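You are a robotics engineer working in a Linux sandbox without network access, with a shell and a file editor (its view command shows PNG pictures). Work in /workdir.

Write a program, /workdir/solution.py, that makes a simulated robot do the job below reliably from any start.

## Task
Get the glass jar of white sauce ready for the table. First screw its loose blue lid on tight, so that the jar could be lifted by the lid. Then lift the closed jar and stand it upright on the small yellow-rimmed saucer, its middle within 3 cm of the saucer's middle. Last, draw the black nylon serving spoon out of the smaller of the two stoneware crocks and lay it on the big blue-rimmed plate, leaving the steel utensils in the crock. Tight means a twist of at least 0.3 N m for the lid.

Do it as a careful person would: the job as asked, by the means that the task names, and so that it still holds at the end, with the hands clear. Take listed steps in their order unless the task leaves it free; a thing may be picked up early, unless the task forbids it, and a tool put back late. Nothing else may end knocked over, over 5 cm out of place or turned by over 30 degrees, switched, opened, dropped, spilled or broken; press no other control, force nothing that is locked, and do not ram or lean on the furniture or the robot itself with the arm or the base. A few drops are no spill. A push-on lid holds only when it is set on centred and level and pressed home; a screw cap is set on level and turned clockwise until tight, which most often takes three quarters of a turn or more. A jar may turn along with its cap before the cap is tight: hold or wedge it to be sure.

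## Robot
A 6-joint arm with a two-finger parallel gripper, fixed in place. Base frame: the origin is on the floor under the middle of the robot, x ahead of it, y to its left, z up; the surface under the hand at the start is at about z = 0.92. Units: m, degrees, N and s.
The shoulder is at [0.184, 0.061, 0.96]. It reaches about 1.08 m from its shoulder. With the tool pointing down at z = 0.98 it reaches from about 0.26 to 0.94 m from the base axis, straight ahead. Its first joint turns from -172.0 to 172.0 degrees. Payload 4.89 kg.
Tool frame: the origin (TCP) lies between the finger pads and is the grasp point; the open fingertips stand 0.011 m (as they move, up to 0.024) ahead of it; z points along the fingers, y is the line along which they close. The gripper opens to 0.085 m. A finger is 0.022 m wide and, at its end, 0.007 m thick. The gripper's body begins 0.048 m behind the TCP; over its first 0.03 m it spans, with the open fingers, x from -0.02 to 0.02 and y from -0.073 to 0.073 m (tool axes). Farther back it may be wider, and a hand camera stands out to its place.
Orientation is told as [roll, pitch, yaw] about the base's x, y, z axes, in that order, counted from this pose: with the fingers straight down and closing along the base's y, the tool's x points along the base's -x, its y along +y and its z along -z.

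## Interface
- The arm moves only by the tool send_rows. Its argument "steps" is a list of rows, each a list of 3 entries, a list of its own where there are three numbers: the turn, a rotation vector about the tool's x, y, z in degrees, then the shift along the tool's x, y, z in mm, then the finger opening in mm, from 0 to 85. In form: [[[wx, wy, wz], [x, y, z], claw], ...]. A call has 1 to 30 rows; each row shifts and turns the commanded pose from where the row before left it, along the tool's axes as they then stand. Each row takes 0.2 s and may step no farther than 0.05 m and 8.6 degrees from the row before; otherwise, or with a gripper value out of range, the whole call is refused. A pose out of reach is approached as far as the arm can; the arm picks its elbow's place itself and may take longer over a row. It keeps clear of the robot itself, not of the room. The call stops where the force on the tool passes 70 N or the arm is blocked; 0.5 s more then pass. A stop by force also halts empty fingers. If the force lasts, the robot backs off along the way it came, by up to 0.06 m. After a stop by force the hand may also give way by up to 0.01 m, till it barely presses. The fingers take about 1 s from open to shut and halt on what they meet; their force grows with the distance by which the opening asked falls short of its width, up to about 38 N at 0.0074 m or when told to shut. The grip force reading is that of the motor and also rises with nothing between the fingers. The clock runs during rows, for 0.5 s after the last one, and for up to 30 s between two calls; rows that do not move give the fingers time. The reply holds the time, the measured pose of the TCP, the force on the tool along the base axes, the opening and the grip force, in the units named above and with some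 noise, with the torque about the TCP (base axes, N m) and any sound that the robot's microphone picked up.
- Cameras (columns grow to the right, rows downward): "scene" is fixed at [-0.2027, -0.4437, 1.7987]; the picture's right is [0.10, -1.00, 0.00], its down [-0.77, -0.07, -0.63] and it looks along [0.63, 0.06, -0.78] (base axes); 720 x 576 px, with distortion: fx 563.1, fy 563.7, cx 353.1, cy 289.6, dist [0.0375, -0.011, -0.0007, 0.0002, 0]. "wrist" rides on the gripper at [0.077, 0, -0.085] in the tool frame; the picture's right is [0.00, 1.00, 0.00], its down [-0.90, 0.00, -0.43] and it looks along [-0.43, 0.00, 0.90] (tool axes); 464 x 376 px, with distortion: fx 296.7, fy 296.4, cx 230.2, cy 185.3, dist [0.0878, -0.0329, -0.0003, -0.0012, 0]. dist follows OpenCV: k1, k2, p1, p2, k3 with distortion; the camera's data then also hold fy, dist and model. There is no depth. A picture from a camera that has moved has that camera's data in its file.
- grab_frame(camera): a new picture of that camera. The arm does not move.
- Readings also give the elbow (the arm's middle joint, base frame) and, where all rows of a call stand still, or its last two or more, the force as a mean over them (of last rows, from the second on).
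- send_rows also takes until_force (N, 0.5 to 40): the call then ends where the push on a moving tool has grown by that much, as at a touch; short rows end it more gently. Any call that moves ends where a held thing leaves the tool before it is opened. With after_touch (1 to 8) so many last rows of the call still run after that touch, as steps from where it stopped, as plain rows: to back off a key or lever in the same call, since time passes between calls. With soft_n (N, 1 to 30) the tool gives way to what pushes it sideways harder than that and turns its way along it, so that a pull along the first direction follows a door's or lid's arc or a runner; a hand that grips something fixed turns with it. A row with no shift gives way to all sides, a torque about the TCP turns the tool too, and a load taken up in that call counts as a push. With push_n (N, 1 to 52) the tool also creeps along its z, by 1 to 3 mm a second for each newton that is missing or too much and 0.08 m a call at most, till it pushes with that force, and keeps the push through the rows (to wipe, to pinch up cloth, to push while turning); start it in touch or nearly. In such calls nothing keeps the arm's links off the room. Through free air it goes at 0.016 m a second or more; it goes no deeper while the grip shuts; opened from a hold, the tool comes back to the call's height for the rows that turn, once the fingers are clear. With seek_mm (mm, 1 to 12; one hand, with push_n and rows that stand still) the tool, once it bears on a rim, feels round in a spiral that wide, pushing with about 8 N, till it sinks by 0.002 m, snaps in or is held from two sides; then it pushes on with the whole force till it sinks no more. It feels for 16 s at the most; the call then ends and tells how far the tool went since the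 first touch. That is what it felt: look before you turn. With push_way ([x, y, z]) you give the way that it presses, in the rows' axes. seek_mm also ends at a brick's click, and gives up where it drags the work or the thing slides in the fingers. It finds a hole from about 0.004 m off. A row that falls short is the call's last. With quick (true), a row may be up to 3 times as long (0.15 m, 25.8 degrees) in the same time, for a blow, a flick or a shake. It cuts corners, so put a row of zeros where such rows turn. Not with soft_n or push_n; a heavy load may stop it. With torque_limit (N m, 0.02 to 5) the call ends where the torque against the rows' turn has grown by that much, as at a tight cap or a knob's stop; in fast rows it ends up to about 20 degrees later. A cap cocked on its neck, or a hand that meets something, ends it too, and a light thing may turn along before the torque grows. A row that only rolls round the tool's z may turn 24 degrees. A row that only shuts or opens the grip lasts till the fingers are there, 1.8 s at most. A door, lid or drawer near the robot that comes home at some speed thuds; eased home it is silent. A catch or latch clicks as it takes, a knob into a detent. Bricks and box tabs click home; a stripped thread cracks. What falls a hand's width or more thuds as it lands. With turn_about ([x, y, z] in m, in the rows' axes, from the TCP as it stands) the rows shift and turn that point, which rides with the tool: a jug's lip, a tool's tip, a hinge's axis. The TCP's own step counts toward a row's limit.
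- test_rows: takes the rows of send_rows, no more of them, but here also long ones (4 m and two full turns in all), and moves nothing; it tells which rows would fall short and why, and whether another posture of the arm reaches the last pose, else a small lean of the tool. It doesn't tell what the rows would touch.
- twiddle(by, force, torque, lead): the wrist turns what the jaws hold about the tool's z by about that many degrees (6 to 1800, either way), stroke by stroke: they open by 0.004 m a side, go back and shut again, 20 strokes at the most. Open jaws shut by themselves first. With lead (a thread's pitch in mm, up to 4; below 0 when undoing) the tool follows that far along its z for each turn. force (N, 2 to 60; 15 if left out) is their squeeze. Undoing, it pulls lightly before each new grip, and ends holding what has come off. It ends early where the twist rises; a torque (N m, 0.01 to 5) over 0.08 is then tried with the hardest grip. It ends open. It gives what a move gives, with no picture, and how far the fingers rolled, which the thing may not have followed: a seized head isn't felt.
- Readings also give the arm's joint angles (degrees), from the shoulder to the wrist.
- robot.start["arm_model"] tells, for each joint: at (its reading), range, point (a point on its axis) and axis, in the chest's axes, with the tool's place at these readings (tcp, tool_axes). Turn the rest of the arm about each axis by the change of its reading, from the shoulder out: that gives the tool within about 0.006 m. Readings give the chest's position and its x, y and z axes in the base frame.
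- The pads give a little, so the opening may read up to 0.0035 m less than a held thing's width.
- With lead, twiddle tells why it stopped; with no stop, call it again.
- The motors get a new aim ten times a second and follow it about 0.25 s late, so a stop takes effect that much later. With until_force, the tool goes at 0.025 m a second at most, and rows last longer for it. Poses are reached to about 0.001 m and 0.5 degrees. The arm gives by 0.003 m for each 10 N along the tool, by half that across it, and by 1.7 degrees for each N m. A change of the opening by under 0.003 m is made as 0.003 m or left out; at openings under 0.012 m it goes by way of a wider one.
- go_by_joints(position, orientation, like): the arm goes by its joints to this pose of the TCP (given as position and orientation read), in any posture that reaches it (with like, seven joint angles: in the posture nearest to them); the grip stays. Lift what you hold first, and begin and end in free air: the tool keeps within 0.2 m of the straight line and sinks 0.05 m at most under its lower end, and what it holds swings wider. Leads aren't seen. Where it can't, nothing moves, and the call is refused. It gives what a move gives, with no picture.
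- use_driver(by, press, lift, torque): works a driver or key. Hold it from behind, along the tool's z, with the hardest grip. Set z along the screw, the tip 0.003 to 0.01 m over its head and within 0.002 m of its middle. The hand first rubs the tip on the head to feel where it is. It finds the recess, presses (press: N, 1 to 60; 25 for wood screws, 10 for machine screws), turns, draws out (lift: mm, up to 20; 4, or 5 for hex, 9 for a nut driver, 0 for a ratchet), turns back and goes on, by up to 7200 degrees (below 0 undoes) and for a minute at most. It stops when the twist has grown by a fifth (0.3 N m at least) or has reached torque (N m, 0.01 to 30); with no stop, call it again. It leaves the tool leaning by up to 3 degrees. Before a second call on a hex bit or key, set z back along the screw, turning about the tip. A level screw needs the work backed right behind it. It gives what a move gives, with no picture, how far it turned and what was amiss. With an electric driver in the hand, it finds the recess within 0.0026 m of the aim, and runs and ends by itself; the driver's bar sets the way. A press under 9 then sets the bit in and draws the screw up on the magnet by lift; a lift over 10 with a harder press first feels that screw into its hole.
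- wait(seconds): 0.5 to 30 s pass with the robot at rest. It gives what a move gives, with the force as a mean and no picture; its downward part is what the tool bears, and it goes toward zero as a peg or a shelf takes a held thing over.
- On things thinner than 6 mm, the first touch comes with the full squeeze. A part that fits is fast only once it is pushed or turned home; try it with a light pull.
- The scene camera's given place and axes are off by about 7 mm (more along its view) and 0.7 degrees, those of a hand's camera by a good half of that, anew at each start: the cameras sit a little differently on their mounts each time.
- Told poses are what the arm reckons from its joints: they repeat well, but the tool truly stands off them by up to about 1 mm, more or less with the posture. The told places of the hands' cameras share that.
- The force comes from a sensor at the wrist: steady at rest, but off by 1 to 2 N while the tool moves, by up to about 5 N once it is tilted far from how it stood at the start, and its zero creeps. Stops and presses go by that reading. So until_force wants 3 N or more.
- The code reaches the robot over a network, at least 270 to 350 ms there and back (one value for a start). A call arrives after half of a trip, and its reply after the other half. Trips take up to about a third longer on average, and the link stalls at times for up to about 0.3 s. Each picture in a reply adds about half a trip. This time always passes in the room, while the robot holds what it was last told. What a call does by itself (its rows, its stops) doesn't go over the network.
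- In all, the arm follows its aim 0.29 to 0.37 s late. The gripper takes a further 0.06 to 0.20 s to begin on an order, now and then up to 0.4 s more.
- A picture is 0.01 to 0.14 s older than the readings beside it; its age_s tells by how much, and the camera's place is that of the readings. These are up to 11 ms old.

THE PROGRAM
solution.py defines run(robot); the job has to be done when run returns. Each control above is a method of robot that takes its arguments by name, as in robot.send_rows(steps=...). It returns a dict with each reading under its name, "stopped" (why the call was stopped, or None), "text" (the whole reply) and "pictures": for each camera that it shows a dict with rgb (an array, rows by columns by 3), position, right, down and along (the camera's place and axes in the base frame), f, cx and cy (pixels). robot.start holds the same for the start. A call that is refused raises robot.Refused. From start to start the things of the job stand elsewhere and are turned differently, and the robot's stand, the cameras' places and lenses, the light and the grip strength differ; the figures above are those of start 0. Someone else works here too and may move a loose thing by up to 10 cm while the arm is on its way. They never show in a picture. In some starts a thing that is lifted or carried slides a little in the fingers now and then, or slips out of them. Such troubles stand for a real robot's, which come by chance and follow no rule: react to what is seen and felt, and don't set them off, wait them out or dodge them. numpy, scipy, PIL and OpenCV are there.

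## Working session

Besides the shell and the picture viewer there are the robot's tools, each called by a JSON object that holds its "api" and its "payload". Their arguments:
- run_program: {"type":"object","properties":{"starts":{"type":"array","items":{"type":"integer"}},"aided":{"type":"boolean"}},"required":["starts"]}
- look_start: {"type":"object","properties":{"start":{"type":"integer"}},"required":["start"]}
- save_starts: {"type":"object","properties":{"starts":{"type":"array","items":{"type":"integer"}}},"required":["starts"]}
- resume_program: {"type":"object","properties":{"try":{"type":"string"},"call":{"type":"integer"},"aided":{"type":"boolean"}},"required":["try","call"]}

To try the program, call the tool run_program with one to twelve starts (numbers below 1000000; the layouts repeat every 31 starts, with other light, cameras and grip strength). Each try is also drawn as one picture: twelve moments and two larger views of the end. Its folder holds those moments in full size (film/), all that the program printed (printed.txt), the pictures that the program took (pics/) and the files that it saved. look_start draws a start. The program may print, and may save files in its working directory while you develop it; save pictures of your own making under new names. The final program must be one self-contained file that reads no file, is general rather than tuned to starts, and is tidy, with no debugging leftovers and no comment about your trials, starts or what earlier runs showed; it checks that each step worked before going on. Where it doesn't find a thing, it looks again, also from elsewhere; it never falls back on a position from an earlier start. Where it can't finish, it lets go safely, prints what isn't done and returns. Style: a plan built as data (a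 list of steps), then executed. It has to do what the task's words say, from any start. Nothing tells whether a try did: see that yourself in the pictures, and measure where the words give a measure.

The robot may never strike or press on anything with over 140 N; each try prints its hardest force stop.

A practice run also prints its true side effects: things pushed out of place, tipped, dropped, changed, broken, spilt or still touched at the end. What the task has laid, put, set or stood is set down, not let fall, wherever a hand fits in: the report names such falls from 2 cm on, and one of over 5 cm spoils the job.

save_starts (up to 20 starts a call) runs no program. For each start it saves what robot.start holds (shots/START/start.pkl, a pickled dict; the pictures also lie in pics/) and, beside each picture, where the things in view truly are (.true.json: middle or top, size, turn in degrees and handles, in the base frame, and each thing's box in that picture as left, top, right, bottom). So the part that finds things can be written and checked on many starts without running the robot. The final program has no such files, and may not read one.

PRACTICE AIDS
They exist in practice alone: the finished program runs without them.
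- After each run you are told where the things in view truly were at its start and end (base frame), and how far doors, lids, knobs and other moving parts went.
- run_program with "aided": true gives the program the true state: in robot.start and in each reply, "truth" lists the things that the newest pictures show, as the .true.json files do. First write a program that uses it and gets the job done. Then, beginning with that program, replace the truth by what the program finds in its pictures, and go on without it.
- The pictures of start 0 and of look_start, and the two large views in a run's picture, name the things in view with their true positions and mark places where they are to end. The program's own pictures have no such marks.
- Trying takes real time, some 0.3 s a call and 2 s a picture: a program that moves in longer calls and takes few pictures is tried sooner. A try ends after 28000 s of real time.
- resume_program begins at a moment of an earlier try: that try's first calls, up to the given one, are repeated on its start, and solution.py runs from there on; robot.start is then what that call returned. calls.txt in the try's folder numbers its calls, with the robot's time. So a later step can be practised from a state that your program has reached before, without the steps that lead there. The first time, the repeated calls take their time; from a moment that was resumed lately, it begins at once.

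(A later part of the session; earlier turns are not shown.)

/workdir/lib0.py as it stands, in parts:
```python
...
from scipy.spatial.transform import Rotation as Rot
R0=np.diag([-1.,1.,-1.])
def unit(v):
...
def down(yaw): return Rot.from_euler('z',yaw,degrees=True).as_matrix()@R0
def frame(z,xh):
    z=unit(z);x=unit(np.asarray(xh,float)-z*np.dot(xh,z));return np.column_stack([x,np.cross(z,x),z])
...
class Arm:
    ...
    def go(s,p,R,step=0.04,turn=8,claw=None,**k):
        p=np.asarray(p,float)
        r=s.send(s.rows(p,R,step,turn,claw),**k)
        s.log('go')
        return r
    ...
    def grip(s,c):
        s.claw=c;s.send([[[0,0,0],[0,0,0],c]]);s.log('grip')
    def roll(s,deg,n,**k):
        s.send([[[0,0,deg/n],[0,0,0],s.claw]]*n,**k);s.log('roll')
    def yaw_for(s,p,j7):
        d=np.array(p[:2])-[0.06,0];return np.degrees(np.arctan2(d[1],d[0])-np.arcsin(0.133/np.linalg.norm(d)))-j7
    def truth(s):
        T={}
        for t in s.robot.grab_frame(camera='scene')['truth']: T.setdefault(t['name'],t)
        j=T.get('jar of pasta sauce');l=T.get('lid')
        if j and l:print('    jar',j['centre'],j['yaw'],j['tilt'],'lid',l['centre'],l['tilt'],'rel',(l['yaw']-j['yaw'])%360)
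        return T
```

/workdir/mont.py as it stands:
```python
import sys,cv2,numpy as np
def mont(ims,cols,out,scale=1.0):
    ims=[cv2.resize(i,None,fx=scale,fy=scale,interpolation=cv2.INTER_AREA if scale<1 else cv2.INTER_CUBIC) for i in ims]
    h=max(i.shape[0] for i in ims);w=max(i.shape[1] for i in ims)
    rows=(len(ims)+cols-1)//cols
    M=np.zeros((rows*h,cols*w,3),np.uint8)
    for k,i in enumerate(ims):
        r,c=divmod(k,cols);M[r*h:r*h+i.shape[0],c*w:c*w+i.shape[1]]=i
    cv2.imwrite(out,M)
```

```bash
cd /workdir; cat > sq.sh <<'E'
sed -E 's/ o \[[^]]*\]//; s/ j7 [-0-9.]*//; s/stopped in row [0-9]*: the force on the tool changed.*/TOUCH/; s/mean force.*//; s/ T \[[^,]*, [^,]*, ([^]]*)\]/ Tz \1/; s/jar of pasta sauce/jar/' | cut -c1-200
E
for s in 2 9 8; do echo == $s; sed -n '5,40p' runs/007_start$s/printed.txt | sh sq.sh | grep -v "^go.*1\.[12][0-9]*\] F.*[0-9]$" ; done; for s in 0 3 5; do echo == $s; grep -E "^roll|  jar|heard" runs/007_start$s/printed.txt | sh sq.sh | sed -n '5,9p'; done
```

```text
== 2
go t 12.1 p [0.2106, -0.4442, 1.1378] F [0.8, 0.0, 0.2] Tz 0.02 w 0.0853 0.0 out of reach, approached as far as the arm can: row 2 (row 2: joint 6 at its end (1 is at the shoulder); short by 0.011 m a
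go t 14.0 p [0.1949, -0.4525, 1.1036] F [0.5, 0.2, 0.0] Tz 0.01 w 0.0853 0.1 out of reach, approached as far as the arm can: row 2 (row 2: joint 4, 6 at its end (1 is at the shoulder); short by 0.037 
go t 15.9 p [0.19, -0.4567, 1.0874] F [0.4, -0.2, 0.1] Tz 0.01 w 0.0744 0.1 out of reach, approached as far as the arm can: row 2 (row 2: joint 4, 6 at its end (1 is at the shoulder); short by 0.021 m
grip t 18.1 p [0.19, -0.4567, 1.0874] F [0.4, -0.3, 0.2] Tz 0.01 w 0.0 22.2 
go t 20.0 p [0.1791, -0.4621, 1.1027] F [0.0, 0.1, -0.2] Tz 0.0 w 0.0 21.6 out of reach, approached as far as the arm can: row 2 (row 2: joint 6 at its end (1 is at the shoulder); short by 0.018 m and
go t 29.3 p [0.4021, -0.5305, 1.1104] F [-0.4, 0.5, 0.0] Tz 0.0 w 0.0 21.2 out of reach, approached as far as the arm can: row 2 (row 2: joint 3 at its end (1 is at the shoulder); short by 0.013 m and
go t 35.2 p [0.3997, -0.5416, 1.0717] F [0.0, 0.1, 0.6] Tz 0.0 w 0.0 21.8
roll t 39.5 p [0.3988, -0.5414, 1.0583] F [1.5, -0.6, 8.1] Tz 0.03 w 0.0 21.7 out of reach, approached as far as the arm can: row 15 (row 15: joint 6 at its end (1 is at the shoulder); short by 0.0 m 
roll t 41.7 p [0.3969, -0.5405, 1.0584] F [4.1, -3.1, 30.0] Tz 0.03 w 0.0 16.8 
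roll t 42.9 p [0.3964, -0.5403, 1.0585] F [4.7, -2.4, 29.9] Tz 0.08 w 0.0 17.0 out of reach, approached as far as the arm can: row 1 (row 1: joint 6 at its end (1 is at the shoulder); short by 0.0 m a
roll t 44.0 p [0.3955, -0.5407, 1.0585] F [5.6, -2.2, 30.6] Tz 0.02 w 0.0 16.9 out of reach, approached as far as the arm can: row 1 (row 1: joint 6 at its end (1 is at the shoulder); short by 0.0 m a
roll t 45.2 p [0.3944, -0.5412, 1.0586] F [6.3, -0.3, 30.6] Tz -0.01 w 0.0 17.3 out of reach, approached as far as the arm can: row 1 (row 1: joint 6 at its end (1 is at the shoulder); short by 0.0 m 
roll t 46.4 p [0.3935, -0.5416, 1.0586] F [7.7, 0.3, 29.6] Tz 0.06 w 0.0 17.2 out of reach, approached as far as the arm can: row 1 (row 1: joint 6 at its end (1 is at the shoulder); short by 0.0 m an
roll t 47.5 p [0.393, -0.5417, 1.0586] F [7.7, 0.5, 30.1] Tz -0.01 w 0.0 17.3 out of reach, approached as far as the arm can: row 1 (row 1: joint 6 at its end (1 is at the shoulder); short by 0.0 m an
roll t 48.6 p [0.3915, -0.5415, 1.0587] F [8.2, 0.5, 31.0] Tz -0.01 w 0.0 17.1 out of reach, approached as far as the arm can: row 1 (row 1: joint 6 at its end (1 is at the shoulder); short by 0.0 m a
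    jar [0.395, -0.542, 1.0] -21.0 3 lid [0.156, -0.48, 0.927] 0 rel 156.0
roll t 51.7 p [0.3886, -0.5444, 1.0597] F [0.8, 0.1, 3.0] Tz 0.0 w 0.0 22.0 
grip t 59.0 p [0.3896, -0.5439, 1.0643] F [4.4, 2.2, 14.7] Tz 0.03 w 0.0172 0.0 
go t 60.8 p [0.3894, -0.5465, 1.0861] F [0.1, 0.0, -7.0] Tz 0.0 w 0.0172 0.1
   moved jar [0.401, -0.542, 0.999] [0.39, -0.546, 1.022] -21.0 1
go t 63.4 p [0.3891, -0.5455, 1.0864] F [-0.2, 0.3, -7.0] Tz 0.0 w 0.0172 0.0 out of reach, approached as far as the arm can: row 1 (row 1: joint 6 at its end (1 is at the shoulder); short by 0.022 m 
go t 65.7 p [0.3887, -0.5464, 1.0864] F [-0.4, 0.2, -6.7] Tz 0.01 w 0.0172 0.1 out of reach, approached as far as the arm can: row 1 (row 1: joint 6 at its end (1 is at the shoulder); short by 0.002 m
grip t 67.3 p [0.3883, -0.5459, 1.0885] F [1.3, -0.7, 0.3] Tz 0.01 w 0.0 21.2 
go t 68.6 p [0.3864, -0.5469, 1.0971] F [0.4, 0.3, 0.1] Tz -0.01 w 0.0 20.6 out of reach, approached as far as the arm can: row 2 (row 2: joint 6 at its end (1 is at the shoulder); short by 0.009 m an
roll t 70.2 p [0.3864, -0.5468, 1.0971] F [0.4, -0.2, 0.2] Tz 0.0 w 0.0 21.4 
   moved jar [0.39, -0.545, 1.022] [0.397, -0.543, 0.999] -21.0 0
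go t 72.1 p [0.375, -0.5543, 1.0978] F [1.1, 0.4, 0.5] Tz 0.01 w 0.0 20.9 out of reach, approached as far as the arm can: row 2 (row 2: joint 3, 6 at its end (1 is at the shoulder); short by 0.015 m a
   moved jar [0.397, -0.543, 0.999] [0.393, -0.546, 1.001] -21.0 4
go t 73.8 p [0.3694, -0.5583, 1.0979] F [0.9, 0.8, 0.4] Tz 0.0 w 0.0 21.1 out of reach, approached as far as the arm can: row 1 (row 1: joint 3, 6 at its end (1 is at the shoulder); short by 0.008 m a
go t 82.6 p [0.3279, -0.5886, 1.0881] F [0.5, 0.3, 0.7] Tz 0.01 w 0.0 20.6 out of reach, approached as far as the arm can: row 5 (row 5: joint 3 at its end (1 is at the shoulder); short by 0.004 m and
grip t 85.0 p [0.3282, -0.5887, 1.0882] F [-0.1, -0.5, -0.2] Tz 0.02 w 0.0853 0.0 
go t 86.2 p [0.3249, -0.59, 1.0899] F [-0.1, 0.1, 0.1] Tz 0.01 w 0.0853 0.1 out of reach, approached as far as the arm can: row 1 (row 1: joint 3 at its end (1 is at the shoulder); short by 0.035 m an
   moved jar [0.39, -0.548, 1.002] [0.398, -0.543, 0.999] -21.0 0
== 9
go t 12.3 p [0.291, -0.3446, 1.0001] F [-0.1, 0.1, -0.1] Tz 0.0 w 0.0852 0.0
go t 14.0 p [0.291, -0.3446, 1.0001] F [0.4, 0.2, 0.4] Tz -0.01 w 0.0852 0.2
go t 16.0 p [0.291, -0.3457, 0.9408] F [0.2, -0.6, 0.3] Tz 0.01 w 0.0744 0.0
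grip t 18.6 p [0.291, -0.3457, 0.9409] F [0.5, 0.0, 0.6] Tz 0.02 w 0.06 40.4 
   moved lid [0.291, -0.345, 0.927] [0.29, -0.344, 1.136] 135.0 0
   moved lid [0.29, -0.344, 1.136] [0.502, -0.333, 1.129] -58.0 0
   moved lid [0.501, -0.334, 1.13] [0.508, -0.393, 1.085] -58.0 0
go t 34.6 p [0.5079, -0.3918, 1.097] F [-0.2, -0.6, 0.7] Tz 0.02 w 0.0597 39.2 TOUCH
roll t 39.6 p [0.5081, -0.3927, 1.095] F [-0.8, -2.9, 6.0] Tz 0.08 w 0.0597 39.0
roll t 41.7 p [0.5084, -0.3935, 1.0948] F [0.2, -2.3, 28.8] Tz 0.04 w 0.0597 39.2 
roll t 43.7 p [0.5083, -0.3933, 1.0944] F [-0.4, -1.5, 29.5] Tz 0.07 w 0.0597 39.8
roll t 45.7 p [0.5082, -0.3932, 1.0941] F [0.2, -1.7, 30.9] Tz 0.09 w 0.0597 39.3
roll t 47.7 p [0.5082, -0.3931, 1.0939] F [0.5, -2.5, 29.2] Tz 0.08 w 0.0597 39.7
roll t 49.7 p [0.5081, -0.3931, 1.0936] F [-0.3, -1.6, 30.3] Tz 0.22 w 0.0597 40.1
roll t 51.8 p [0.5081, -0.3926, 1.093] F [-3.2, 0.7, 30.7] Tz 0.4 w 0.0597 40.0
roll t 53.8 p [0.5091, -0.3921, 1.0918] F [0.2, 0.4, 29.5] Tz 0.49 w 0.0597 40.0
    jar [0.509, -0.393, 0.999] -23.0 0 lid [0.509, -0.393, 1.075] 0 rel 36.0
roll t 56.9 p [0.5087, -0.3919, 1.0919] F [2.3, -1.4, 1.9] Tz -0.03 w 0.0597 39.2 
grip t 58.5 p [0.5086, -0.3918, 1.0904] F [-0.4, -0.1, -0.2] Tz 0.05 w 0.0852 0.0 
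   moved lid [0.508, -0.393, 1.085] [0.509, -0.393, 1.075] 12.0 0
go t 66.9 p [0.5089, -0.3926, 1.0847] F [-0.1, 0.1, 0.4] Tz 0.01 w 0.0852 0.1
grip t 68.9 p [0.5092, -0.3925, 1.085] F [0.6, 0.8, 0.5] Tz 0.02 w 0.0609 40.6 
go t 71.0 p [0.5082, -0.3932, 1.1245] F [0.3, 0.5, -0.5] Tz 0.0 w 0.0267 1.1 stopped in row 5: the held thing left the tool; the commanded pose is now the measured one
roll t 72.6 p [0.5083, -0.3932, 1.1245] F [-0.1, 0.1, -0.4] Tz 0.01 w 0.0 33.8 
go t 87.2 p [0.0949, -0.5311, 1.0696] F [0.1, 0.0, 0.6] Tz 0.0 w 0.0 33.6
grip t 89.6 p [0.0949, -0.5311, 1.0697] F [0.1, 0.0, 0.2] Tz 0.01 w 0.0852 0.1 
== 8
go t 12.5 p [0.2564, -0.3087, 1.0001] F [-0.2, 0.2, 0.5] Tz 0.01 w 0.0852 0.0
go t 14.2 p [0.2578, -0.3085, 1.0005] F [-0.3, 0.0, 0.3] Tz 0.01 w 0.0852 0.1
go t 16.4 p [0.2572, -0.3078, 0.9404] F [-0.2, 0.4, 0.5] Tz 0.01 w 0.0744 0.0
grip t 18.6 p [0.2572, -0.3078, 0.9406] F [-0.4, 0.4, 0.4] Tz 0.01 w 0.0604 21.6 
   moved lid [0.257, -0.308, 0.927] [0.257, -0.308, 1.136] 135.0 0
   moved lid [0.257, -0.308, 1.136] [0.334, -0.43, 1.135] -72.0 0
   moved lid [0.333, -0.431, 1.137] [0.317, -0.489, 1.091] -72.0 0
go t 34.5 p [0.3174, -0.4894, 1.0912] F [0.8, -0.3, 0.9] Tz 0.0 w 0.0604 21.3 TOUCH
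roll t 39.9 p [0.3169, -0.4896, 1.0893] F [-0.3, 1.2, 6.8] Tz 0.06 w 0.0604 21.3
roll t 42.1 p [0.3172, -0.4897, 1.0758] F [-0.8, 4.4, 21.8] Tz -0.03 w 0.0596 21.3 
roll t 44.0 p [0.3173, -0.4898, 1.0698] F [-2.1, 1.2, 22.5] Tz 0.27 w 0.0632 21.2
roll t 46.0 p [0.3168, -0.4903, 1.0638] F [-0.5, 0.2, 23.7] Tz 0.36 w 0.0652 22.1
roll t 48.0 p [0.3171, -0.4901, 1.0577] F [0.7, -1.8, 23.8] Tz 0.25 w 0.0688 22.4
roll t 49.9 p [0.3173, -0.49, 1.0513] F [-0.9, 0.9, 24.2] Tz 0.35 w 0.0724 22.4
roll t 51.9 p [0.3173, -0.4902, 1.0502] F [0.4, -0.3, 27.9] Tz 0.2 w 0.0732 21.7
roll t 53.8 p [0.3177, -0.4899, 1.0502] F [-1.4, -0.5, 27.8] Tz 0.11 w 0.0732 21.8
    jar [0.317, -0.49, 0.999] -81.0 0 lid [0.317, -0.49, 1.075] 0 rel 90.0
roll t 56.9 p [0.3178, -0.4901, 1.0503] F [2.2, -0.7, 2.6] Tz 0.0 w 0.0728 21.7 
grip t 58.5 p [0.3169, -0.4895, 1.0496] F [-0.3, 0.3, 0.1] Tz 0.01 w 0.0852 0.1 
go t 59.6 p [0.3169, -0.489, 1.0793] F [0.0, 0.2, -0.6] Tz 0.0 w 0.0852 0.0
   moved lid [0.317, -0.489, 1.091] [0.317, -0.489, 1.075] 9.0 0
go t 66.5 p [0.3169, -0.4894, 1.0847] F [-0.2, 0.1, 0.4] Tz 0.01 w 0.0852 0.2
grip t 68.9 p [0.3174, -0.4892, 1.085] F [0.5, 0.2, 0.6] Tz 0.02 w 0.0604 21.5 
roll t 72.5 p [0.3168, -0.4894, 1.1251] F [-0.1, 0.3, -7.3] Tz 0.01 w 0.0604 21.6 
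   moved jar [0.317, -0.489, 0.999] [0.316, -0.489, 1.039] -81.0 0
   moved lid [0.317, -0.489, 1.075] [0.316, -0.489, 1.115] 9.0 0
   moved jar [0.316, -0.489, 1.039] [0.046, -0.564, 1.04] -81.0 0
   moved lid [0.316, -0.489, 1.115] [0.047, -0.564, 1.116] 9.0 0
== 0
roll t 48.4 p [0.4518, -0.5636, 1.0854] F [-0.4, 2.1, 29.6] Tz 0.07 w 0.0601 37.0
roll t 50.4 p [0.4516, -0.5635, 1.0837] F [-0.9, 2.0, 27.7] Tz 0.23 w 0.0601 35.5
roll t 52.3 p [0.4526, -0.5638, 1.081] F [-0.3, 2.5, 27.7] Tz 0.29 w 0.0601 35.4
roll t 54.3 p [0.4527, -0.5641, 1.0773] F [1.9, -0.2, 27.8] Tz 0.42 w 0.0601 35.8
    jar [0.452, -0.564, 0.999] 33.0 0 lid [0.452, -0.564, 1.075] 0 rel 355.0
== 3
roll t 47.2 p [0.333, -0.4669, 1.0635] F [-0.7, 0.4, 26.3] Tz 0.38 w 0.0655 24.1
roll t 49.3 p [0.3332, -0.4673, 1.0598] F [-0.6, 1.6, 26.8] Tz 0.43 w 0.0675 24.1
roll t 51.3 p [0.3331, -0.4676, 1.0561] F [-0.5, 0.2, 26.3] Tz 0.41 w 0.07 24.0
roll t 53.3 p [0.3326, -0.4674, 1.0517] F [0.0, -0.8, 25.2] Tz 0.37 w 0.0727 23.8
    jar [0.334, -0.468, 0.999] 135.0 0 lid [0.334, -0.468, 1.075] 0 rel 238.0
== 5
roll t 47.6 p [0.485, -0.5974, 1.071] F [-0.9, -0.2, 25.9] Tz 0.3 w 0.0628 28.4
roll t 49.6 p [0.485, -0.5979, 1.0684] F [0.8, -3.0, 26.3] Tz 0.28 w 0.064 28.6
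roll t 51.5 p [0.485, -0.5981, 1.0648] F [1.3, -1.9, 26.1] Tz 0.27 w 0.0648 29.0
roll t 53.5 p [0.4843, -0.5979, 1.0633] F [0.2, -1.4, 28.8] Tz 0.42 w 0.0656 28.7
    jar [0.482, -0.597, 0.999] 51.0 0 lid [0.482, -0.597, 1.075] 0 rel 333.0
```

```bash
cd /workdir; python3 -c "
import pickle
for s in range(20):
    d=pickle.load(open(f'shots/{s}/start.pkl','rb'));print(s,d['joint angles'],d['position'],d['chest position'][2])
"; sed -n '14,22p' runs/007_start8/calls.txt | tr '\n' ';'; sed -n '23,28p' runs/007_start8/calls.txt | tr '\n' ';'
python3 - <<'E'
s=open('lib0.py').read()
s=s.replace("R0=np.diag","import builtins\ndef print(*a):\n    with open('log.txt','a') as f: builtins.print(*a,file=f)\nR0=np.diag",1)
open('lib0.py','w').write(s)
E
cat lib0.py > solution.py; cat >> solution.py <<'E'
def run(robot):
    a=Arm(robot);a.claw=0
    for i in range(4):
        a.roll(20,4,push_n=13);a.truth()
    a.roll(0,6,push_n=2)
    a.grip(85);a.go(a.p+[0,0,0.04],a.R)
    for claw in (16,26,33):
        J=np.array(a.truth()['lid']['centre']);R=down(a.yaw_for(J,0))
        a.go(np.r_[J[:2],1.115],R,claw=claw)
        a.go(np.r_[J[:2],1.09],R,until_force=4,step=0.002)
        a.roll(0,8,push_n=50)
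        for i in range(5):
            a.roll(7,4,push_n=50);a.truth()
        robot.grab_frame(camera='wrist')
        a.go(a.p+[0,0,0.03],a.R,step=0.005)
E
```

```text
0 [-63.8, -17.0, 0.0, 76.5, 59.4, 90.0, -63.8] [0.3183, -0.2218, 1.3235] 0.9601
1 [-64.1, -7.2, 0.0, 83.9, 76.7, 90.0, -64.1] [0.3676, -0.3264, 1.2301] 0.9601
2 [-118.3, 52.3, 0.0, 2.3, 234.7, -90.0, 61.7] [-0.0856, -0.5534, 1.2045] 0.96
3 [-107.4, -4.7, 0.0, 85.2, 80.6, 90.0, -107.4] [0.0526, -0.4714, 1.2063] 0.96
4 [0.3, -4.1, 0.0, 81.1, 77.1, 90.0, 0.3] [0.5113, 0.1363, 1.2295] 0.96
5 [-50.3, -5.1, 0.0, 78.3, 73.3, 90.0, -50.3] [0.4427, -0.2516, 1.2548] 0.9599
6 [-42.6, -18.2, 0.0, 76.9, 58.8, 90.0, -42.6] [0.3733, -0.1063, 1.3253] 0.9599
7 [-41.9, -10.9, 0.0, 84.8, 73.9, 90.0, -41.9] [0.4447, -0.1647, 1.2439] 0.9602
8 [-50.9, -3.5, 0.0, 77.0, 73.6, 90.0, -50.9] [0.4481, -0.265, 1.2539] 0.96
9 [-64.3, -19.0, 0.0, 82.8, 63.8, 90.0, -64.3] [0.3167, -0.2242, 1.2928] 0.96
10 [-92.1, -7.1, 0.0, 87.3, 80.5, 90.0, -92.1] [0.1779, -0.4397, 1.2066] 0.9599
11 [-77.2, -4.0, 0.0, 67.2, 63.2, 90.0, -77.2] [0.284, -0.3799, 1.3189] 0.9599
12 [-78.7, -10.1, 0.0, 82.2, 72.2, 90.0, -78.7] [0.2696, -0.3651, 1.2564] 0.96
13 [-55.6, -18.3, 0.0, 79.0, 60.7, 90.0, -55.6] [0.3447, -0.1786, 1.3131] 0.96
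14 [-116.1, -0.8, 0.0, 75.1, 74.4, 90.1, -116.1] [-0.0275, -0.4825, 1.2493] 0.96
15 [-78.6, -3.6, 0.0, 66.3, 62.7, 89.8, -78.6] [0.2754, -0.3865, 1.3218] 0.9599
16 [-90.9, -11.9, 0.0, 84.8, 73.0, 90.0, -90.9] [0.1877, -0.3891, 1.2494] 0.96
17 [-56.1, 3.2, 0.0, 68.6, 71.8, 90.0, -56.1] [0.4478, -0.3364, 1.265] 0.9602
18 [-88.4, -12.1, 0.0, 91.6, 79.3, 90.1, -88.4] [0.2048, -0.3914, 1.2054] 0.96
19 [-69.2, -5.2, 0.0, 68.7, 63.6, 90.1, -69.2] [0.3312, -0.3386, 1.3164] 0.9599
14 19.0 s grab_frame;15 22.3 s send_rows;16 22.6 s grab_frame;17 27.8 s send_rows;18 28.1 s grab_frame;19 29.4 s send_rows;20 29.7 s grab_frame;21 31.4 s send_rows;22 31.7 s grab_frame;23 34.5 s send_rows;24 39.9 s send_rows;25 42.1 s send_rows;26 44.0 s send_rows;27 46.0 s send_rows;28 48.0 s send_rows;
```

{"api": "resume_program", "payload": {"try": "007_start8", "call": 24, "aided": true}}

```text
start 8: the program ran to its end; ended at 124 s after 59 calls; force stops 0; side effects: pasta sauce jar/cap is still touched; picture: runs/008_start8/film.png
truly, at the start (base frame, m): jar of pasta sauce middle [0.317, -0.489, 0.999], turned 5.0 degrees; saucer middle [0.048, -0.564, 0.929], turned -95.0 degrees; serving spoon middle [0.614, -0.626, 1.077], turned -130.0 degrees; dinner plate middle [0.576, -0.16, 0.932], turned 135.0 degrees; lid middle [0.257, -0.308, 0.927], turned 135.0 degrees; slotted turner middle [0.6, -0.576, 1.073], turned 117.0 degrees; slotted turner middle [0.743, -0.512, 1.092], turned -149.0 degrees; serving spoon middle [0.647, -0.585, 1.064], turned -1.0 degrees; spatula middle [0.784, -0.449, 1.07], turned 29.0 degrees; poppy mug middle [0.753, -0.52, 1.473], turned -133.0 degrees
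truly, at the end (base frame, m): jar of pasta sauce middle [0.318, -0.488, 0.999], turned -33.0 degrees; saucer middle [0.048, -0.564, 0.929], turned -95.0 degrees; serving spoon middle [0.614, -0.626, 1.077], turned -130.0 degrees; dinner plate middle [0.576, -0.16, 0.932], turned 135.0 degrees; lid middle [0.318, -0.487, 1.075], turned -20.0 degrees; slotted turner middle [0.6, -0.576, 1.073], turned 117.0 degrees; small stoneware crock middle [0.624, -0.595, 1.016], turned 135.0 degrees; serving spoon middle [0.647, -0.585, 1.064], turned -1.0 degrees; slotted turner middle [0.743, -0.512, 1.092], turned -149.0 degrees
```

```bash
cd /workdir; D=$(ls -d runs/* | tail -1); ls $D; cat $D/log.txt | sh sq.sh | sed -E 's/\[0\.3[0-9]*, -0\.4[0-9]*, /[/g' | paste -s -d'\n' | sed -z 's/\n    jar/ | jar/g'; python3 -c "
from mont import *
import glob
f=sorted(glob.glob('$D/pics/*wrist.png'))
mont([cv2.imread(x) for x in f[-3:]],3,'v/a.png',1)"
```

```text
calls.txt
film
film.png
log.txt
pics
printed.txt
solution.py
roll t 41.6 p [1.089] F [-0.5, 2.0, 11.1] Tz 0.07 w 0.0604 22.4 | jar [0.999] -8.0 0 lid [1.075] 0 rel 75.0
roll t 43.9 p [1.0887] F [2.3, -0.2, 10.6] Tz 0.07 w 0.0604 21.7 | jar [0.999] -8.0 0 lid [1.075] 0 rel 55.0
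roll t 46.2 p [1.0883] F [1.2, -0.9, 10.6] Tz 0.16 w 0.0604 22.0 | jar [0.999] -9.0 0 lid [1.075] 0 rel 37.0
roll t 48.4 p [1.0865] F [1.3, 1.4, 8.8] Tz 0.1 w 0.0608 21.6 | jar [0.999] -21.0 0 lid [1.075] 0 rel 30.0
roll t 51.1 p [1.0865] F [0.8, -0.8, 0.8] Tz 0.04 w 0.0608 21.4 
grip t 52.6 p [1.0864] F [-0.5, -0.2, 0.2] Tz 0.01 w 0.0852 0.2 
go t 54.0 p [1.1262] F [-0.2, 0.0, -0.5] Tz 0.0 w 0.0852 0.0 | jar [0.999] -22.0 0 lid [1.075] 0 rel 31.0
go t 58.9 p [1.1142] F [-0.2, 0.1, 0.4] Tz 0.0 w 0.0164 0.1
go t 61.1 p [1.1065] F [0.0, 0.4, 1.3] Tz 0.02 w 0.0164 0.1 TOUCH
roll t 64.3 p [1.1041] F [-1.3, 5.1, 48.2] Tz -0.01 w 0.0252 12.2 
roll t 66.7 p [1.105] F [-1.0, 3.9, 47.6] Tz 0.21 w 0.02 5.4 | jar [0.999] -22.0 0 lid [1.075] 0 rel 28.0
roll t 69.6 p [1.1051] F [-1.3, 1.7, 47.2] Tz 0.19 w 0.0172 1.6 | jar [0.999] -22.0 0 lid [1.075] 0 rel 27.0
roll t 72.7 p [1.1034] F [-2.4, 2.2, 46.7] Tz 0.24 w 0.0256 14.1 | jar [0.999] -22.0 0 lid [1.075] 0 rel 26.0
roll t 75.0 p [1.0936] F [-1.6, -1.1, 24.4] Tz 0.15 w 0.0496 8.8 | jar [0.999] -22.0 0 lid [1.075] 0 rel 26.0
roll t 77.2 p [1.0693] F [-0.4, 0.1, 28.5] Tz 0.06 w 0.088 0.1 | jar [0.999] -23.0 0 lid [1.075] 0 rel 26.0
go t 81.2 p [1.091] F [0.2, 0.9, 10.1] Tz 0.01 w 0.0732 4.5 | jar [0.999] -23.0 0 lid [1.075] 0 rel 26.0
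go t 83.4 p [1.1062] F [-0.3, -0.1, 0.0] Tz 0.0 w 0.026 0.0 stopped in row 5: the held thing left the tool; the commanded pose is now the measured one
go t 84.8 p [1.1061] F [-0.1, 0.1, 0.4] Tz 0.0 w 0.026 0.0 TOUCH
roll t 88.3 p [1.092] F [-0.4, 1.8, 19.1] Tz 0.01 w 0.0664 9.4 
roll t 90.1 p [1.0738] F [-1.7, 1.9, 34.1] Tz 0.13 w 0.088 0.0 | jar [0.999] -22.0 0 lid [1.075] 0 rel 26.0
roll t 92.3 p [1.0586] F [-2.0, -2.2, 31.0] Tz 0.11 w 0.088 0.2 | jar [0.999] -22.0 0 lid [1.075] 0 rel 26.0
roll t 94.6 p [1.0559] F [-1.7, 1.4, 49.9] Tz 0.52 w 0.088 0.1 | jar [0.999] -22.0 0 lid [1.075] 0 rel 21.0
roll t 96.8 p [1.0558] F [-3.9, 3.7, 50.2] Tz 0.59 w 0.088 0.2 | jar [0.999] -23.0 0 lid [1.074] 0 rel 15.0
roll t 99.1 p [1.0556] F [-3.0, -2.0, 49.7] Tz 0.69 w 0.088 0.0 | jar [0.999] -23.0 0 lid [1.074] 0 rel 13.0
go t 102.4 p [1.0676] F [-0.2, -0.8, 9.5] Tz 0.0 w 0.088 0.1 | jar [0.999] -23.0 0 lid [1.074] 0 rel 13.0
go t 105.4 p [1.0929] F [0.0, 1.2, 7.9] Tz -0.06 w 0.0712 4.0 stopped in row 3: the held thing left the tool; the commanded pose is now the measured one
go t 106.5 p [1.1012] F [-0.8, 1.2, 11.4] Tz 0.13 w 0.0496 4.8 TOUCH
roll t 109.1 p [1.084] F [-0.5, 0.3, 11.1] Tz 0.0 w 0.0796 5.4 
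roll t 110.9 p [1.0719] F [-3.2, 0.2, 33.5] Tz 0.07 w 0.088 0.0 | jar [0.999] -24.0 0 lid [1.074] 0 rel 13.0
roll t 113.2 p [1.0558] F [-5.9, 2.3, 35.0] Tz 0.33 w 0.088 0.2 | jar [0.999] -24.0 0 lid [1.074] 0 rel 12.0
roll t 115.4 p [1.0558] F [-5.8, 3.6, 50.4] Tz 0.57 w 0.088 0.1 | jar [0.999] -27.0 0 lid [1.074] 0 rel 12.0
roll t 117.8 p [1.0559] F [-7.5, -0.4, 50.3] Tz 0.62 w 0.088 0.2 | jar [0.999] -29.0 0 lid [1.074] 0 rel 13.0
roll t 120.1 p [1.056] F [-8.2, -0.2, 50.3] Tz 0.62 w 0.088 0.2 | jar [0.999] -33.0 0 lid [1.074] 0 rel 13.0
go t 123.5 p [1.0682] F [0.0, -2.2, 8.9] Tz 0.01 w 0.088 0.1
```

View /workdir/v/a.png

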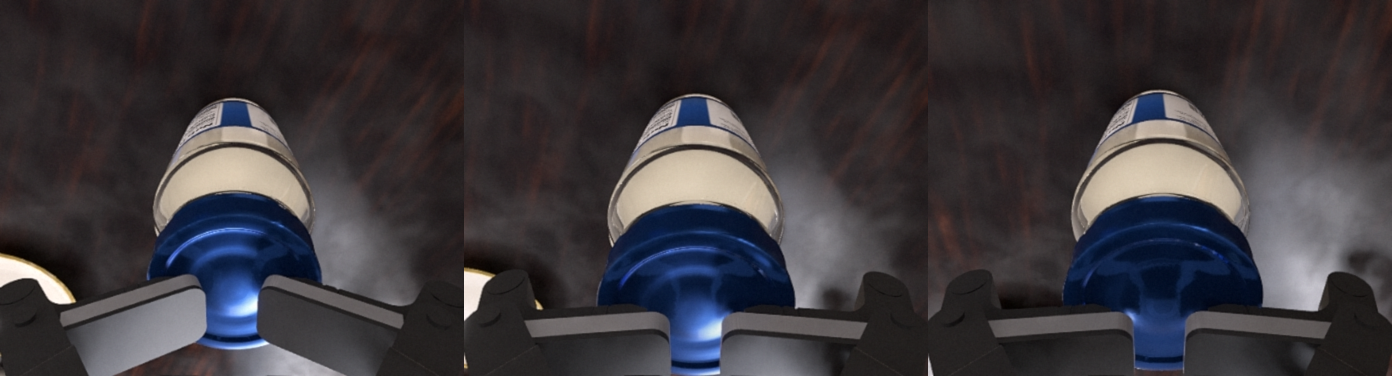

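```bash
cd /workdir; cat lib0.py > solution.py; cat >> solution.py <<'E'
def run(robot):
    a=Arm(robot);a.claw=85
    J=np.array(a.truth()['lid']['centre']);R=down(a.yaw_for(J,0))
    a.go(np.r_[J[:2],1.1],R,claw=85)
    a.go(np.r_[J[:2],1.02],R,until_force=4,step=0.003)
    robot.grab_frame(camera='wrist')
    a.roll(0,8,push_n=20)
    a.roll(0,8,push_n=42);robot.grab_frame(camera='wrist')
    for i in range(8):
        a.roll(6,4,push_n=42);a.truth()
    robot.grab_frame(camera='wrist')
    a.roll(0,8,push_n=2)
    a.go(a.p+[0,0,0.1],a.R,step=0.005);a.truth()
E
```

```text
(no output)
```

{"api": "resume_program", "payload": {"try": "008_start8", "call": 35, "aided": true}}

```text
start 8: the program ran to its end; ended at 98 s after 27 calls; force stops 0; side effects: none; picture: runs/009_start8/film.png
truly, at the start (base frame, m): jar of pasta sauce middle [0.317, -0.489, 0.999], turned 5.0 degrees; saucer middle [0.048, -0.564, 0.929], turned -95.0 degrees; serving spoon middle [0.614, -0.626, 1.077], turned -130.0 degrees; dinner plate middle [0.576, -0.16, 0.932], turned 135.0 degrees; lid middle [0.257, -0.308, 0.927], turned 135.0 degrees; slotted turner middle [0.6, -0.576, 1.073], turned 117.0 degrees; slotted turner middle [0.743, -0.512, 1.092], turned -149.0 degrees; serving spoon middle [0.647, -0.585, 1.064], turned -1.0 degrees; spatula middle [0.784, -0.449, 1.07], turned 29.0 degrees; poppy mug middle [0.753, -0.52, 1.473], turned -133.0 degrees
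truly, at the end (base frame, m): jar of pasta sauce middle [0.315, -0.491, 0.999], turned -50.0 degrees; saucer middle [0.048, -0.564, 0.929], turned -95.0 degrees; serving spoon middle [0.614, -0.626, 1.077], turned -130.0 degrees; dinner plate middle [0.576, -0.16, 0.932], turned 135.0 degrees; lid middle [0.315, -0.491, 1.074], turned -37.0 degrees; slotted turner middle [0.6, -0.576, 1.073], turned 117.0 degrees; small stoneware crock middle [0.624, -0.595, 1.016], turned 135.0 degrees; serving spoon middle [0.647, -0.585, 1.064], turned -1.0 degrees; slotted turner middle [0.743, -0.512, 1.092], turned -149.0 degrees
```

```bash
cd /workdir; D=$(ls -d runs/* | tail -1); cat $D/log.txt | sh sq.sh | sed -E 's/\[0\.3[0-9]*, -0\.4[0-9]*, /[/g' | sed -z 's/\n    jar/ | jar/g'; python3 -c "
from mont import *
import glob
f=sorted(glob.glob('$D/pics/*wrist.png'))[-3:];g=sorted(glob.glob('$D/pics/*scene.png'))[-3]
mont([cv2.imread(x) for x in f]+[cv2.resize(cv2.imread(g)[110:298,240:472],None,fx=2,fy=2)],4,'v/a.png',1)"
```

```text
    jar [0.999] -22.0 0 lid [1.075] 0 rel 31.0
go t 58.9 p [1.101] F [0.0, 0.3, 0.2] Tz 0.01 w 0.0852 0.1
go t 64.7 p [1.0355] F [0.1, 0.4, 0.1] Tz 0.0 w 0.0852 0.2 TOUCH
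roll t 67.8 p [1.0337] F [1.5, 0.7, 20.5] Tz 0.01 w 0.086 0.8 
roll t 70.3 p [1.0333] F [3.5, 2.3, 42.1] Tz 0.02 w 0.0864 0.6 
roll t 72.6 p [1.0333] F [0.5, 4.2, 42.2] Tz 0.39 w 0.0868 0.8 | jar [0.999] -22.0 0 lid [1.075] 0 rel 25.0
roll t 74.8 p [1.0332] F [3.4, 0.4, 41.6] Tz 0.37 w 0.0868 0.8 | jar [0.999] -25.0 0 lid [1.075] 0 rel 23.0
roll t 77.0 p [1.0332] F [1.2, 0.4, 41.8] Tz 0.44 w 0.0868 0.8 | jar [0.999] -26.0 0 lid [1.074] 0 rel 18.0
roll t 79.3 p [1.0331] F [0.1, 1.4, 42.2] Tz 0.56 w 0.0868 0.7 | jar [0.999] -27.0 0 lid [1.074] 0 rel 13.0
roll t 81.6 p [1.0331] F [-0.5, 2.4, 43.9] Tz 0.48 w 0.0868 1.0 | jar [0.999] -32.0 0 lid [1.074] 0 rel 13.0
roll t 83.8 p [1.0331] F [2.2, 1.2, 41.5] Tz 0.5 w 0.0868 0.8 | jar [0.999] -38.0 0 lid [1.074] 0 rel 13.0
roll t 86.0 p [1.0331] F [1.6, 1.2, 42.0] Tz 0.59 w 0.0868 0.6 | jar [0.999] -44.0 0 lid [1.074] 0 rel 13.0
roll t 88.3 p [1.0332] F [1.6, -0.1, 41.3] Tz 0.49 w 0.0868 0.9 | jar [0.999] -50.0 0 lid [1.074] 0 rel 13.0
roll t 91.8 p [1.0343] F [0.7, -1.2, 2.5] Tz -0.02 w 0.0852 0.1 
go t 97.0 p [1.1344] F [-0.2, 0.4, -0.3] Tz 0.0 w 0.0852 0.1 | jar [0.999] -50.0 0 lid [1.074] 0 rel 13.0
```

View /workdir/v/a.png

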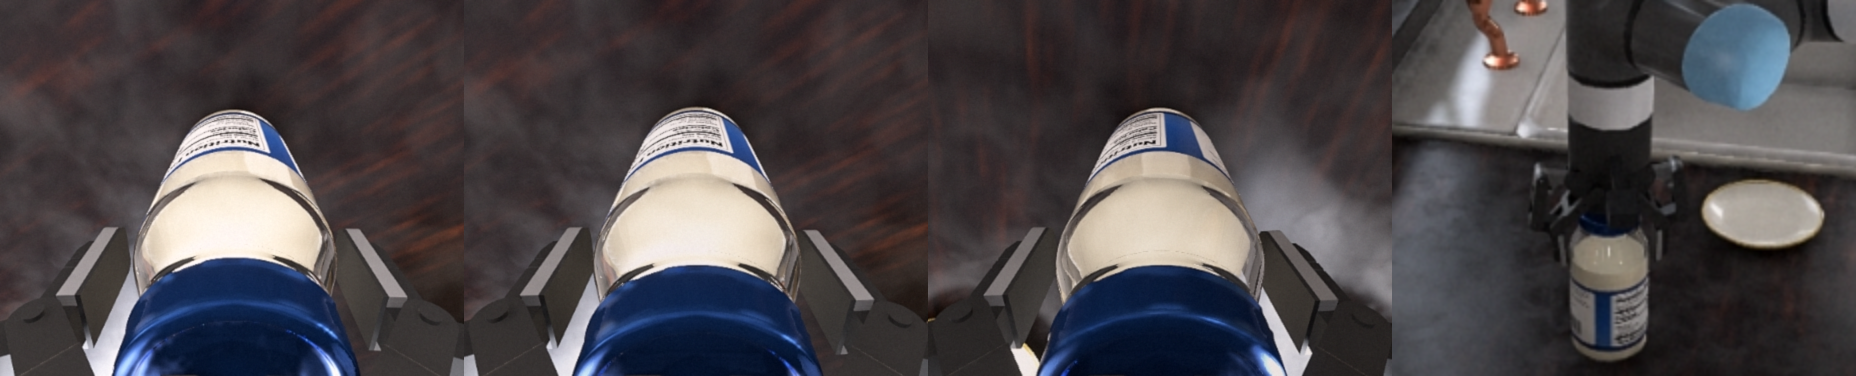

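```bash
mkdir -p /workdir/src; cd /workdir/src; cat > a_head.py <<'E'
"""Screw the lid on the sauce jar, stand the jar on the saucer, lay the black spoon on the plate.

All lengths are in metres and all angles in degrees, in the robot's base frame unless a name says
otherwise. The job is the list PLAN at the end of the file; run() works through it.
"""
from collections import Counter, namedtuple

import cv2
import numpy as np
from scipy.ndimage import map_coordinates
from scipy.optimize import least_squares
from scipy.spatial.transform import Rotation

# ---------------------------------------------------------------- the things and the hand

COUNTER_Z = 0.92
LID_RADIUS, LID_HEIGHT = 0.0303, 0.014
JAR_RADIUS, JAR_HEIGHT, CLOSED_JAR_HEIGHT = 0.038, 0.158, 0.162
LID_RESTING_HEIGHT = 0.165              # top of a lid that sits on the neck, not yet screwed down
SAUCER_FLOOR, PLATE_FLOOR = 0.007, 0.010
SPOON_LENGTH = 0.338
BOWL_HALF = np.array([0.044, 0.0265, 0.0045])   # half length, width and thickness of the spoon's bowl
NECK = 0.055                            # the spoon is held this far from the middle of its bowl
SMALL_CROCK_HEIGHT = 0.191
UTENSIL_TOP = COUNTER_Z + 0.35          # nothing in the crocks reaches higher
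WALL_GAP = 0.085                        # the crocks' middles stand at least this far before the wall
MUGS_Z = COUNTER_Z + 0.46               # mugs hang over the crocks from this height on

OPEN, SHUT = 85, 0                      # finger openings, mm
PALM = 0.0475                           # the open hand bears on a lid this far behind the TCP
CAMERA_PLACE = np.array([0.077, 0.0, -0.085])
CAMERA_AXES = np.column_stack([[0, 1, 0], [-0.9035, 0, -0.4287], [-0.4287, 0, 0.9035]])
WORK_POSTURE = [-45, -5, 0, 80, 75, 90, 0]      # elbow up, wrist down, roll in mid range
TRAVEL_Z = COUNTER_Z + 0.225            # the hand and a held lid pass over the jar at this height
SURVEY_Z = COUNTER_Z + 0.41

TIGHT = 0.45                            # N m; the 0.3 that is asked for, with a margin
PALM_PUSH = 46                          # N; keeps the jar from turning along up to about 0.55 N m

UP = np.array([0.0, 0.0, 1.0])


class Setback(Exception):
    """A step did not work. `resume` names the step to go back to (default: the same one)."""

    def __init__(self, message, resume=None):
        super().__init__(message)
        self.resume = resume


# ---------------------------------------------------------------- geometry

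Pose = namedtuple("Pose", "p R")        # place of the TCP; the tool's axes as columns
TOOL_DOWN = np.diag([-1.0, 1.0, -1.0])


def unit(v):
    v = np.asarray(v, float)
    return v / np.linalg.norm(v)


def turn(axis, degrees):
    return cv2.Rodrigues(unit(axis) * np.radians(degrees))[0]


def angle_between(R1, R2):
    return np.degrees(Rotation.from_matrix(R1.T @ R2).magnitude())


def at(xy, z):
    return np.array([xy[0], xy[1], z], float)


def heading(degrees):
    return np.array([np.cos(np.radians(degrees)), np.sin(np.radians(degrees)), 0.0])


def bearing(v):
    return np.degrees(np.arctan2(v[1], v[0]))


def gap(a, b):
    """Level distance between two places."""
    return float(np.hypot(a[0] - b[0], a[1] - b[1]))


def basis(first, towards):
    """Right-handed axes: the first as given, the second as near to `towards` as it can be."""
    x = unit(first)
    y = unit(towards - x * (x @ towards))
    return np.column_stack([x, y, np.cross(x, y)])


def tool_axes(z, x_towards):
    return basis(z, x_towards)[:, [1, 2, 0]]


def down(side):
    """Fingers straight down, with the hand's camera on the bearing `side`."""
    return tool_axes(-UP, heading(side))


def shifted(pose, shift):
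    return Pose(pose.p + shift, pose.R)


def camera_at(place, R):
    return Pose(place - R @ CAMERA_PLACE, R)


def camera_over(xy, z, side, lean=10, roll=0):
    """The hand's camera straight above a place; the lean brings that place well into its picture."""
    return camera_at(at(xy, z), down(side) @ turn([0, 1, 0], -lean) @ turn([1, 0, 0], roll))


def camera_facing(place, target):
    """The hand's camera aimed at a target, hanging under the hand."""
    along, lower, right = basis(target - place, UP).T
    axes = np.column_stack([-right, lower, along])
    return camera_at(place, Rotation.from_matrix(axes @ CAMERA_AXES.T).as_matrix())


def line(start, goal, step=0.04, swing=8.0, long_way=False):
    """Poses on a straight way to the goal, each at most `step` and `swing` from the one before."""
    rotation = Rotation.from_matrix(start.R.T @ goal.R).as_rotvec()
    if long_way:
        rotation = rotation * (1 - 2 * np.pi / max(np.linalg.norm(rotation), 1e-6))
    shift = goal.p - start.p
    count = int(max(1, np.ceil(np.linalg.norm(shift) / step),
                    np.ceil(np.degrees(np.linalg.norm(rotation)) / swing)))
    return [Pose(start.p + shift * k / count, start.R @ cv2.Rodrigues(rotation * k / count)[0])
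            for k in range(1, count + 1)]


def polyline(poses, **pace):
    return [pose for a, b in zip(poses, poses[1:]) for pose in line(a, b, **pace)]


def beads(a, b, count, radius):
    """Balls (x, y, z, radius) along a rod."""
    return np.column_stack([np.linspace(a, b, count), np.full(count, radius)])


def placed(balls, pose):
    return np.column_stack([balls[:, :3] @ pose.R.T + pose.p, balls[:, 3]])


# ---------------------------------------------------------------- the arm

def fingertips(opening):
    """How far the fingertips stand ahead of the TCP at this opening (m)."""
    return float(np.interp(opening, [0, 0.02, 0.042, 0.06, 0.07, 0.085],
                           [0.024, 0.024, 0.022, 0.0187, 0.016, 0.011]))


def hand_balls(opening):
    """The hand and its camera as balls in the tool frame."""
    half = opening / 2
    finger = [(0, half + 0.004, 0.008, 0.012), (0, half + 0.012, -0.025, 0.018),
              (0, 0.04 + 0.3 * half, -0.065, 0.022)]
    body = [(0, 0, -0.09, 0.04), (0, 0, -0.14, 0.045), (0, 0, -0.19, 0.045),
            (0.082, 0, -0.097, 0.028), (0.06, 0, -0.118, 0.02)]
    return np.array(finger + [(x, -y, z, r) for x, y, z, r in finger] + body)


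class Linkage:
    """The arm's kinematics, to foresee reach, joint limits and where the links will be."""

    def __init__(self, start):
        model = start["arm_model"]
        origin, axes = np.array(start["chest position"]), np.array(start["chest axes"]).T
        self.zero = np.array(model["at"])
        self.low, self.high = np.array(model["range"]).T
        self.points = np.array(model["point"]) @ axes.T + origin
        self.axes = np.array(model["axis"]) @ axes.T
        self.tool = Pose(axes @ model["tcp"] + origin, axes @ np.array(model["tool_axes"]).T)
        self.foot = at(self.points[0], 0)

    def forward(self, joints):
        """The tool's pose, and a point and the direction of each joint's axis."""
        R, t, points, axes = np.eye(3), np.zeros(3), [], []
        for point, axis, angle in zip(self.points, self.axes, np.radians(joints - self.zero)):
            points.append(R @ point + t)
            axes.append(R @ axis)
            Q = cv2.Rodrigues(axes[-1] * angle)[0]
            R, t = Q @ R, Q @ (t - points[-1]) + points[-1]
        return Pose(R @ self.tool.p + t, R @ self.tool.R), np.array(points), np.array(axes)

    def inverse(self, pose, joints):
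        """Joint angles for the pose, near the given ones; None where it is not well within reach."""
        joints = np.array(joints, float)
        for _ in range(40):
            now, points, axes = self.forward(joints)
            error = np.r_[pose.p - now.p, 0.3 * Rotation.from_matrix(pose.R @ now.R.T).as_rotvec()]
            if np.linalg.norm(error) < 1e-3:
                margin = np.array([3, 3, -1, 10, 3, 3, 6])
                inside = np.all((joints > self.low + margin) & (joints < self.high - margin))
                return joints if inside and 15 < joints[5] < 165 else None
            J = np.vstack([np.cross(axes, now.p - points).T, 0.3 * axes.T])
            change = J.T @ np.linalg.solve(J @ J.T + 1e-4 * np.eye(6), error)
            joints += np.degrees(change) / max(1.0, np.abs(change).max() / 0.3)
        return None

    def balls(self, joints):
        """The column and long links, and the wrist, as balls."""
        _, points, axes = self.forward(np.array(joints, float))
        shoulder, elbow, wrist1, wrist2, wrist3 = points[2:]
        across = axes[1]
        links = np.vstack([beads(points[0] - 0.15 * UP, points[0], 3, 0.08),
                           beads(shoulder, elbow, 9, 0.062),
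                           beads(elbow - 0.13 * across, wrist1, 9, 0.05)])
        wrist = np.vstack([beads(wrist1 - 0.02 * across, wrist2, 4, 0.05), beads(wrist2, wrist3, 3, 0.05)])
        return links, wrist


class Arm:
    """Sends poses to the robot as rows and keeps track of the commanded pose and the readings."""

    def __init__(self, robot):
        self.robot = robot
        self.linkage = Linkage(robot.start)
        self.reading = robot.start
        self.aim = self.pose
        self.opening = round(min(OPEN, 1000 * self.width))

    @property
    def pose(self):
        R = Rotation.from_euler("xyz", self.reading["orientation"], degrees=True).as_matrix()
        return Pose(np.array(self.reading["position"]), R @ TOOL_DOWN)

    @property
    def joints(self):
        return np.array(self.reading["joint angles"])

    @property
    def width(self):
        return self.reading["gripper_width"]

    def _call(self, rows, aim, **options):
        self.reading = self.robot.send_rows(steps=rows, **options)
        pose = self.pose
        stopped = self.reading["stopped"]
        near = np.linalg.norm(pose.p - aim.p) < 0.002 and not stopped and "push_n" not in options
        self.aim = Pose(aim.p if near else pose.p, aim.R if angle_between(aim.R, pose.R) < 0.9 else pose.R)
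        if stopped and "left the tool" in stopped:
            raise Setback("the held thing slipped out of the fingers")
        return stopped

    def send(self, poses, **options):
        """Go through the poses; gives the reason where the robot stopped short of the last."""
        for first in range(0, len(poses), 30):
            rows, last = [], self.aim
            for pose in poses[first:first + 30]:
                rotation = Rotation.from_matrix(last.R.T @ pose.R).as_rotvec(degrees=True)
                shift = 1000 * last.R.T @ (pose.p - last.p)
                rows.append([rotation.tolist(), shift.tolist(), self.opening])
                last = pose
            stopped = self._call(rows, last, **options)
            if stopped:
                return stopped
        return None

    def follow(self, poses):
        stopped = self.send(poses)
        if stopped or np.linalg.norm(self.pose.p - poses[-1].p) > 0.008:
            raise Setback(f"the arm did not get where it was sent ({stopped or 'it fell short'})")

    def go(self, goal, **pace):
        self.follow(line(self.aim, goal, **pace))

    def settle(self, goal, **pace):
        """Go to the goal and take out what the servos leave over."""
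        self.go(goal, **pace)
        for _ in range(2):
            miss = goal.p - self.pose.p
            if np.linalg.norm(miss) < 0.0005:
                break
            self.aim = Pose(self.pose.p, self.aim.R)
            self.go(goal)

    def feel(self, shift, force, step=0.003):
        """Move by at most `shift` until something pushes back; tells whether it did."""
        return bool(self.send(line(self.aim, shifted(self.aim, shift), step), until_force=force))

    def press(self, push, degrees=0.0, rows=6, **options):
        """Push along the tool's z while rolling round it (clockwise, seen from above)."""
        aim = Pose(self.aim.p, self.aim.R @ turn(UP, degrees))
        return self._call([[[0, 0, degrees / rows], [0, 0, 0], self.opening]] * rows, aim, push_n=push, **options)

    def fingers(self, opening):
        self.opening = opening
        self._call([[[0, 0, 0], [0, 0, 0], opening]], self.aim)

    def load(self):
        """Mean upward force and clockwise-resisting twist on the resting tool."""
        readings = [self.robot.wait(seconds=0.5) for _ in range(3)]
        self.reading = readings[-1]
        return (np.mean([r["force"][2] for r in readings]), np.mean([r["ft_torque"][2] for r in readings]))

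    def change_posture(self, goal, joints):
        angles = Rotation.from_matrix(goal.R @ TOOL_DOWN).as_euler("xyz", degrees=True)
        self.reading = self.robot.go_by_joints(position=goal.p.tolist(), orientation=angles.tolist(),
                                               like=[float(j) for j in joints])
        self.aim = self.pose


E
cd ..; python3 - <<'E'
import pickle,time,numpy as np
exec(open('src/a_head.py').read())
st=pickle.load(open('shots/2/start.pkl','rb'));L=Linkage(st)
print(np.round(L.points,3),np.round(L.axes,2))
t=time.time();q=L.inverse(Pose(np.array([0.3,-0.35,1.33]),down(125)),WORK_POSTURE);print(q,time.time()-t)
print(np.round(L.forward(q)[1],3),np.round(L.forward(q)[2][1],2))
p=camera_over([0.3,-0.3],1.25,135);print(p.p,p.R@CAMERA_AXES[:,2])
p=camera_facing(np.array([0.4,-0.4,1.25]),np.array([0.6,-0.6,1.15]));print(p.p,p.R@CAMERA_AXES)
E
```

```text
[[ 0.06   0.     0.96 ]
 [ 0.182 -0.065  0.96 ]
 [ 0.182 -0.065  0.96 ]
 [-0.093 -0.3    1.22 ]
 [-0.245 -0.581  1.447]
 [-0.133 -0.641  1.447]
 [-0.086 -0.553  1.346]] [[ 0.    0.    1.  ]
 [ 0.88 -0.47  0.  ]
 [ 0.    0.    0.  ]
 [ 0.88 -0.47  0.  ]
 [-0.88  0.47  0.  ]
 [-0.47 -0.88  0.  ]
 [-0.   -0.   -1.  ]]
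[-73.96782413  -5.5334311    0.          66.73488365  61.21209968
  89.99432965 -18.96881402] 0.0016698837280273438
[[ 0.06   0.     0.96 ]
 [ 0.193  0.038  0.96 ]
 [ 0.193  0.038  0.96 ]
 [ 0.055  0.041  1.383]
 [ 0.15  -0.289  1.572]
 [ 0.272 -0.254  1.572]
 [ 0.3   -0.35   1.472]] [0.96 0.28 0.  ]
[ 0.36405701 -0.36405701  1.17966225] [ 0.40947013 -0.40947013 -0.81533083]
[ 0.48100986 -0.48100986  1.24463305] [[ 0.70710678  0.23571357  0.66669865]
 [ 0.70710678 -0.23571357 -0.66669865]
 [ 0.          0.94285427 -0.33334932]]
```

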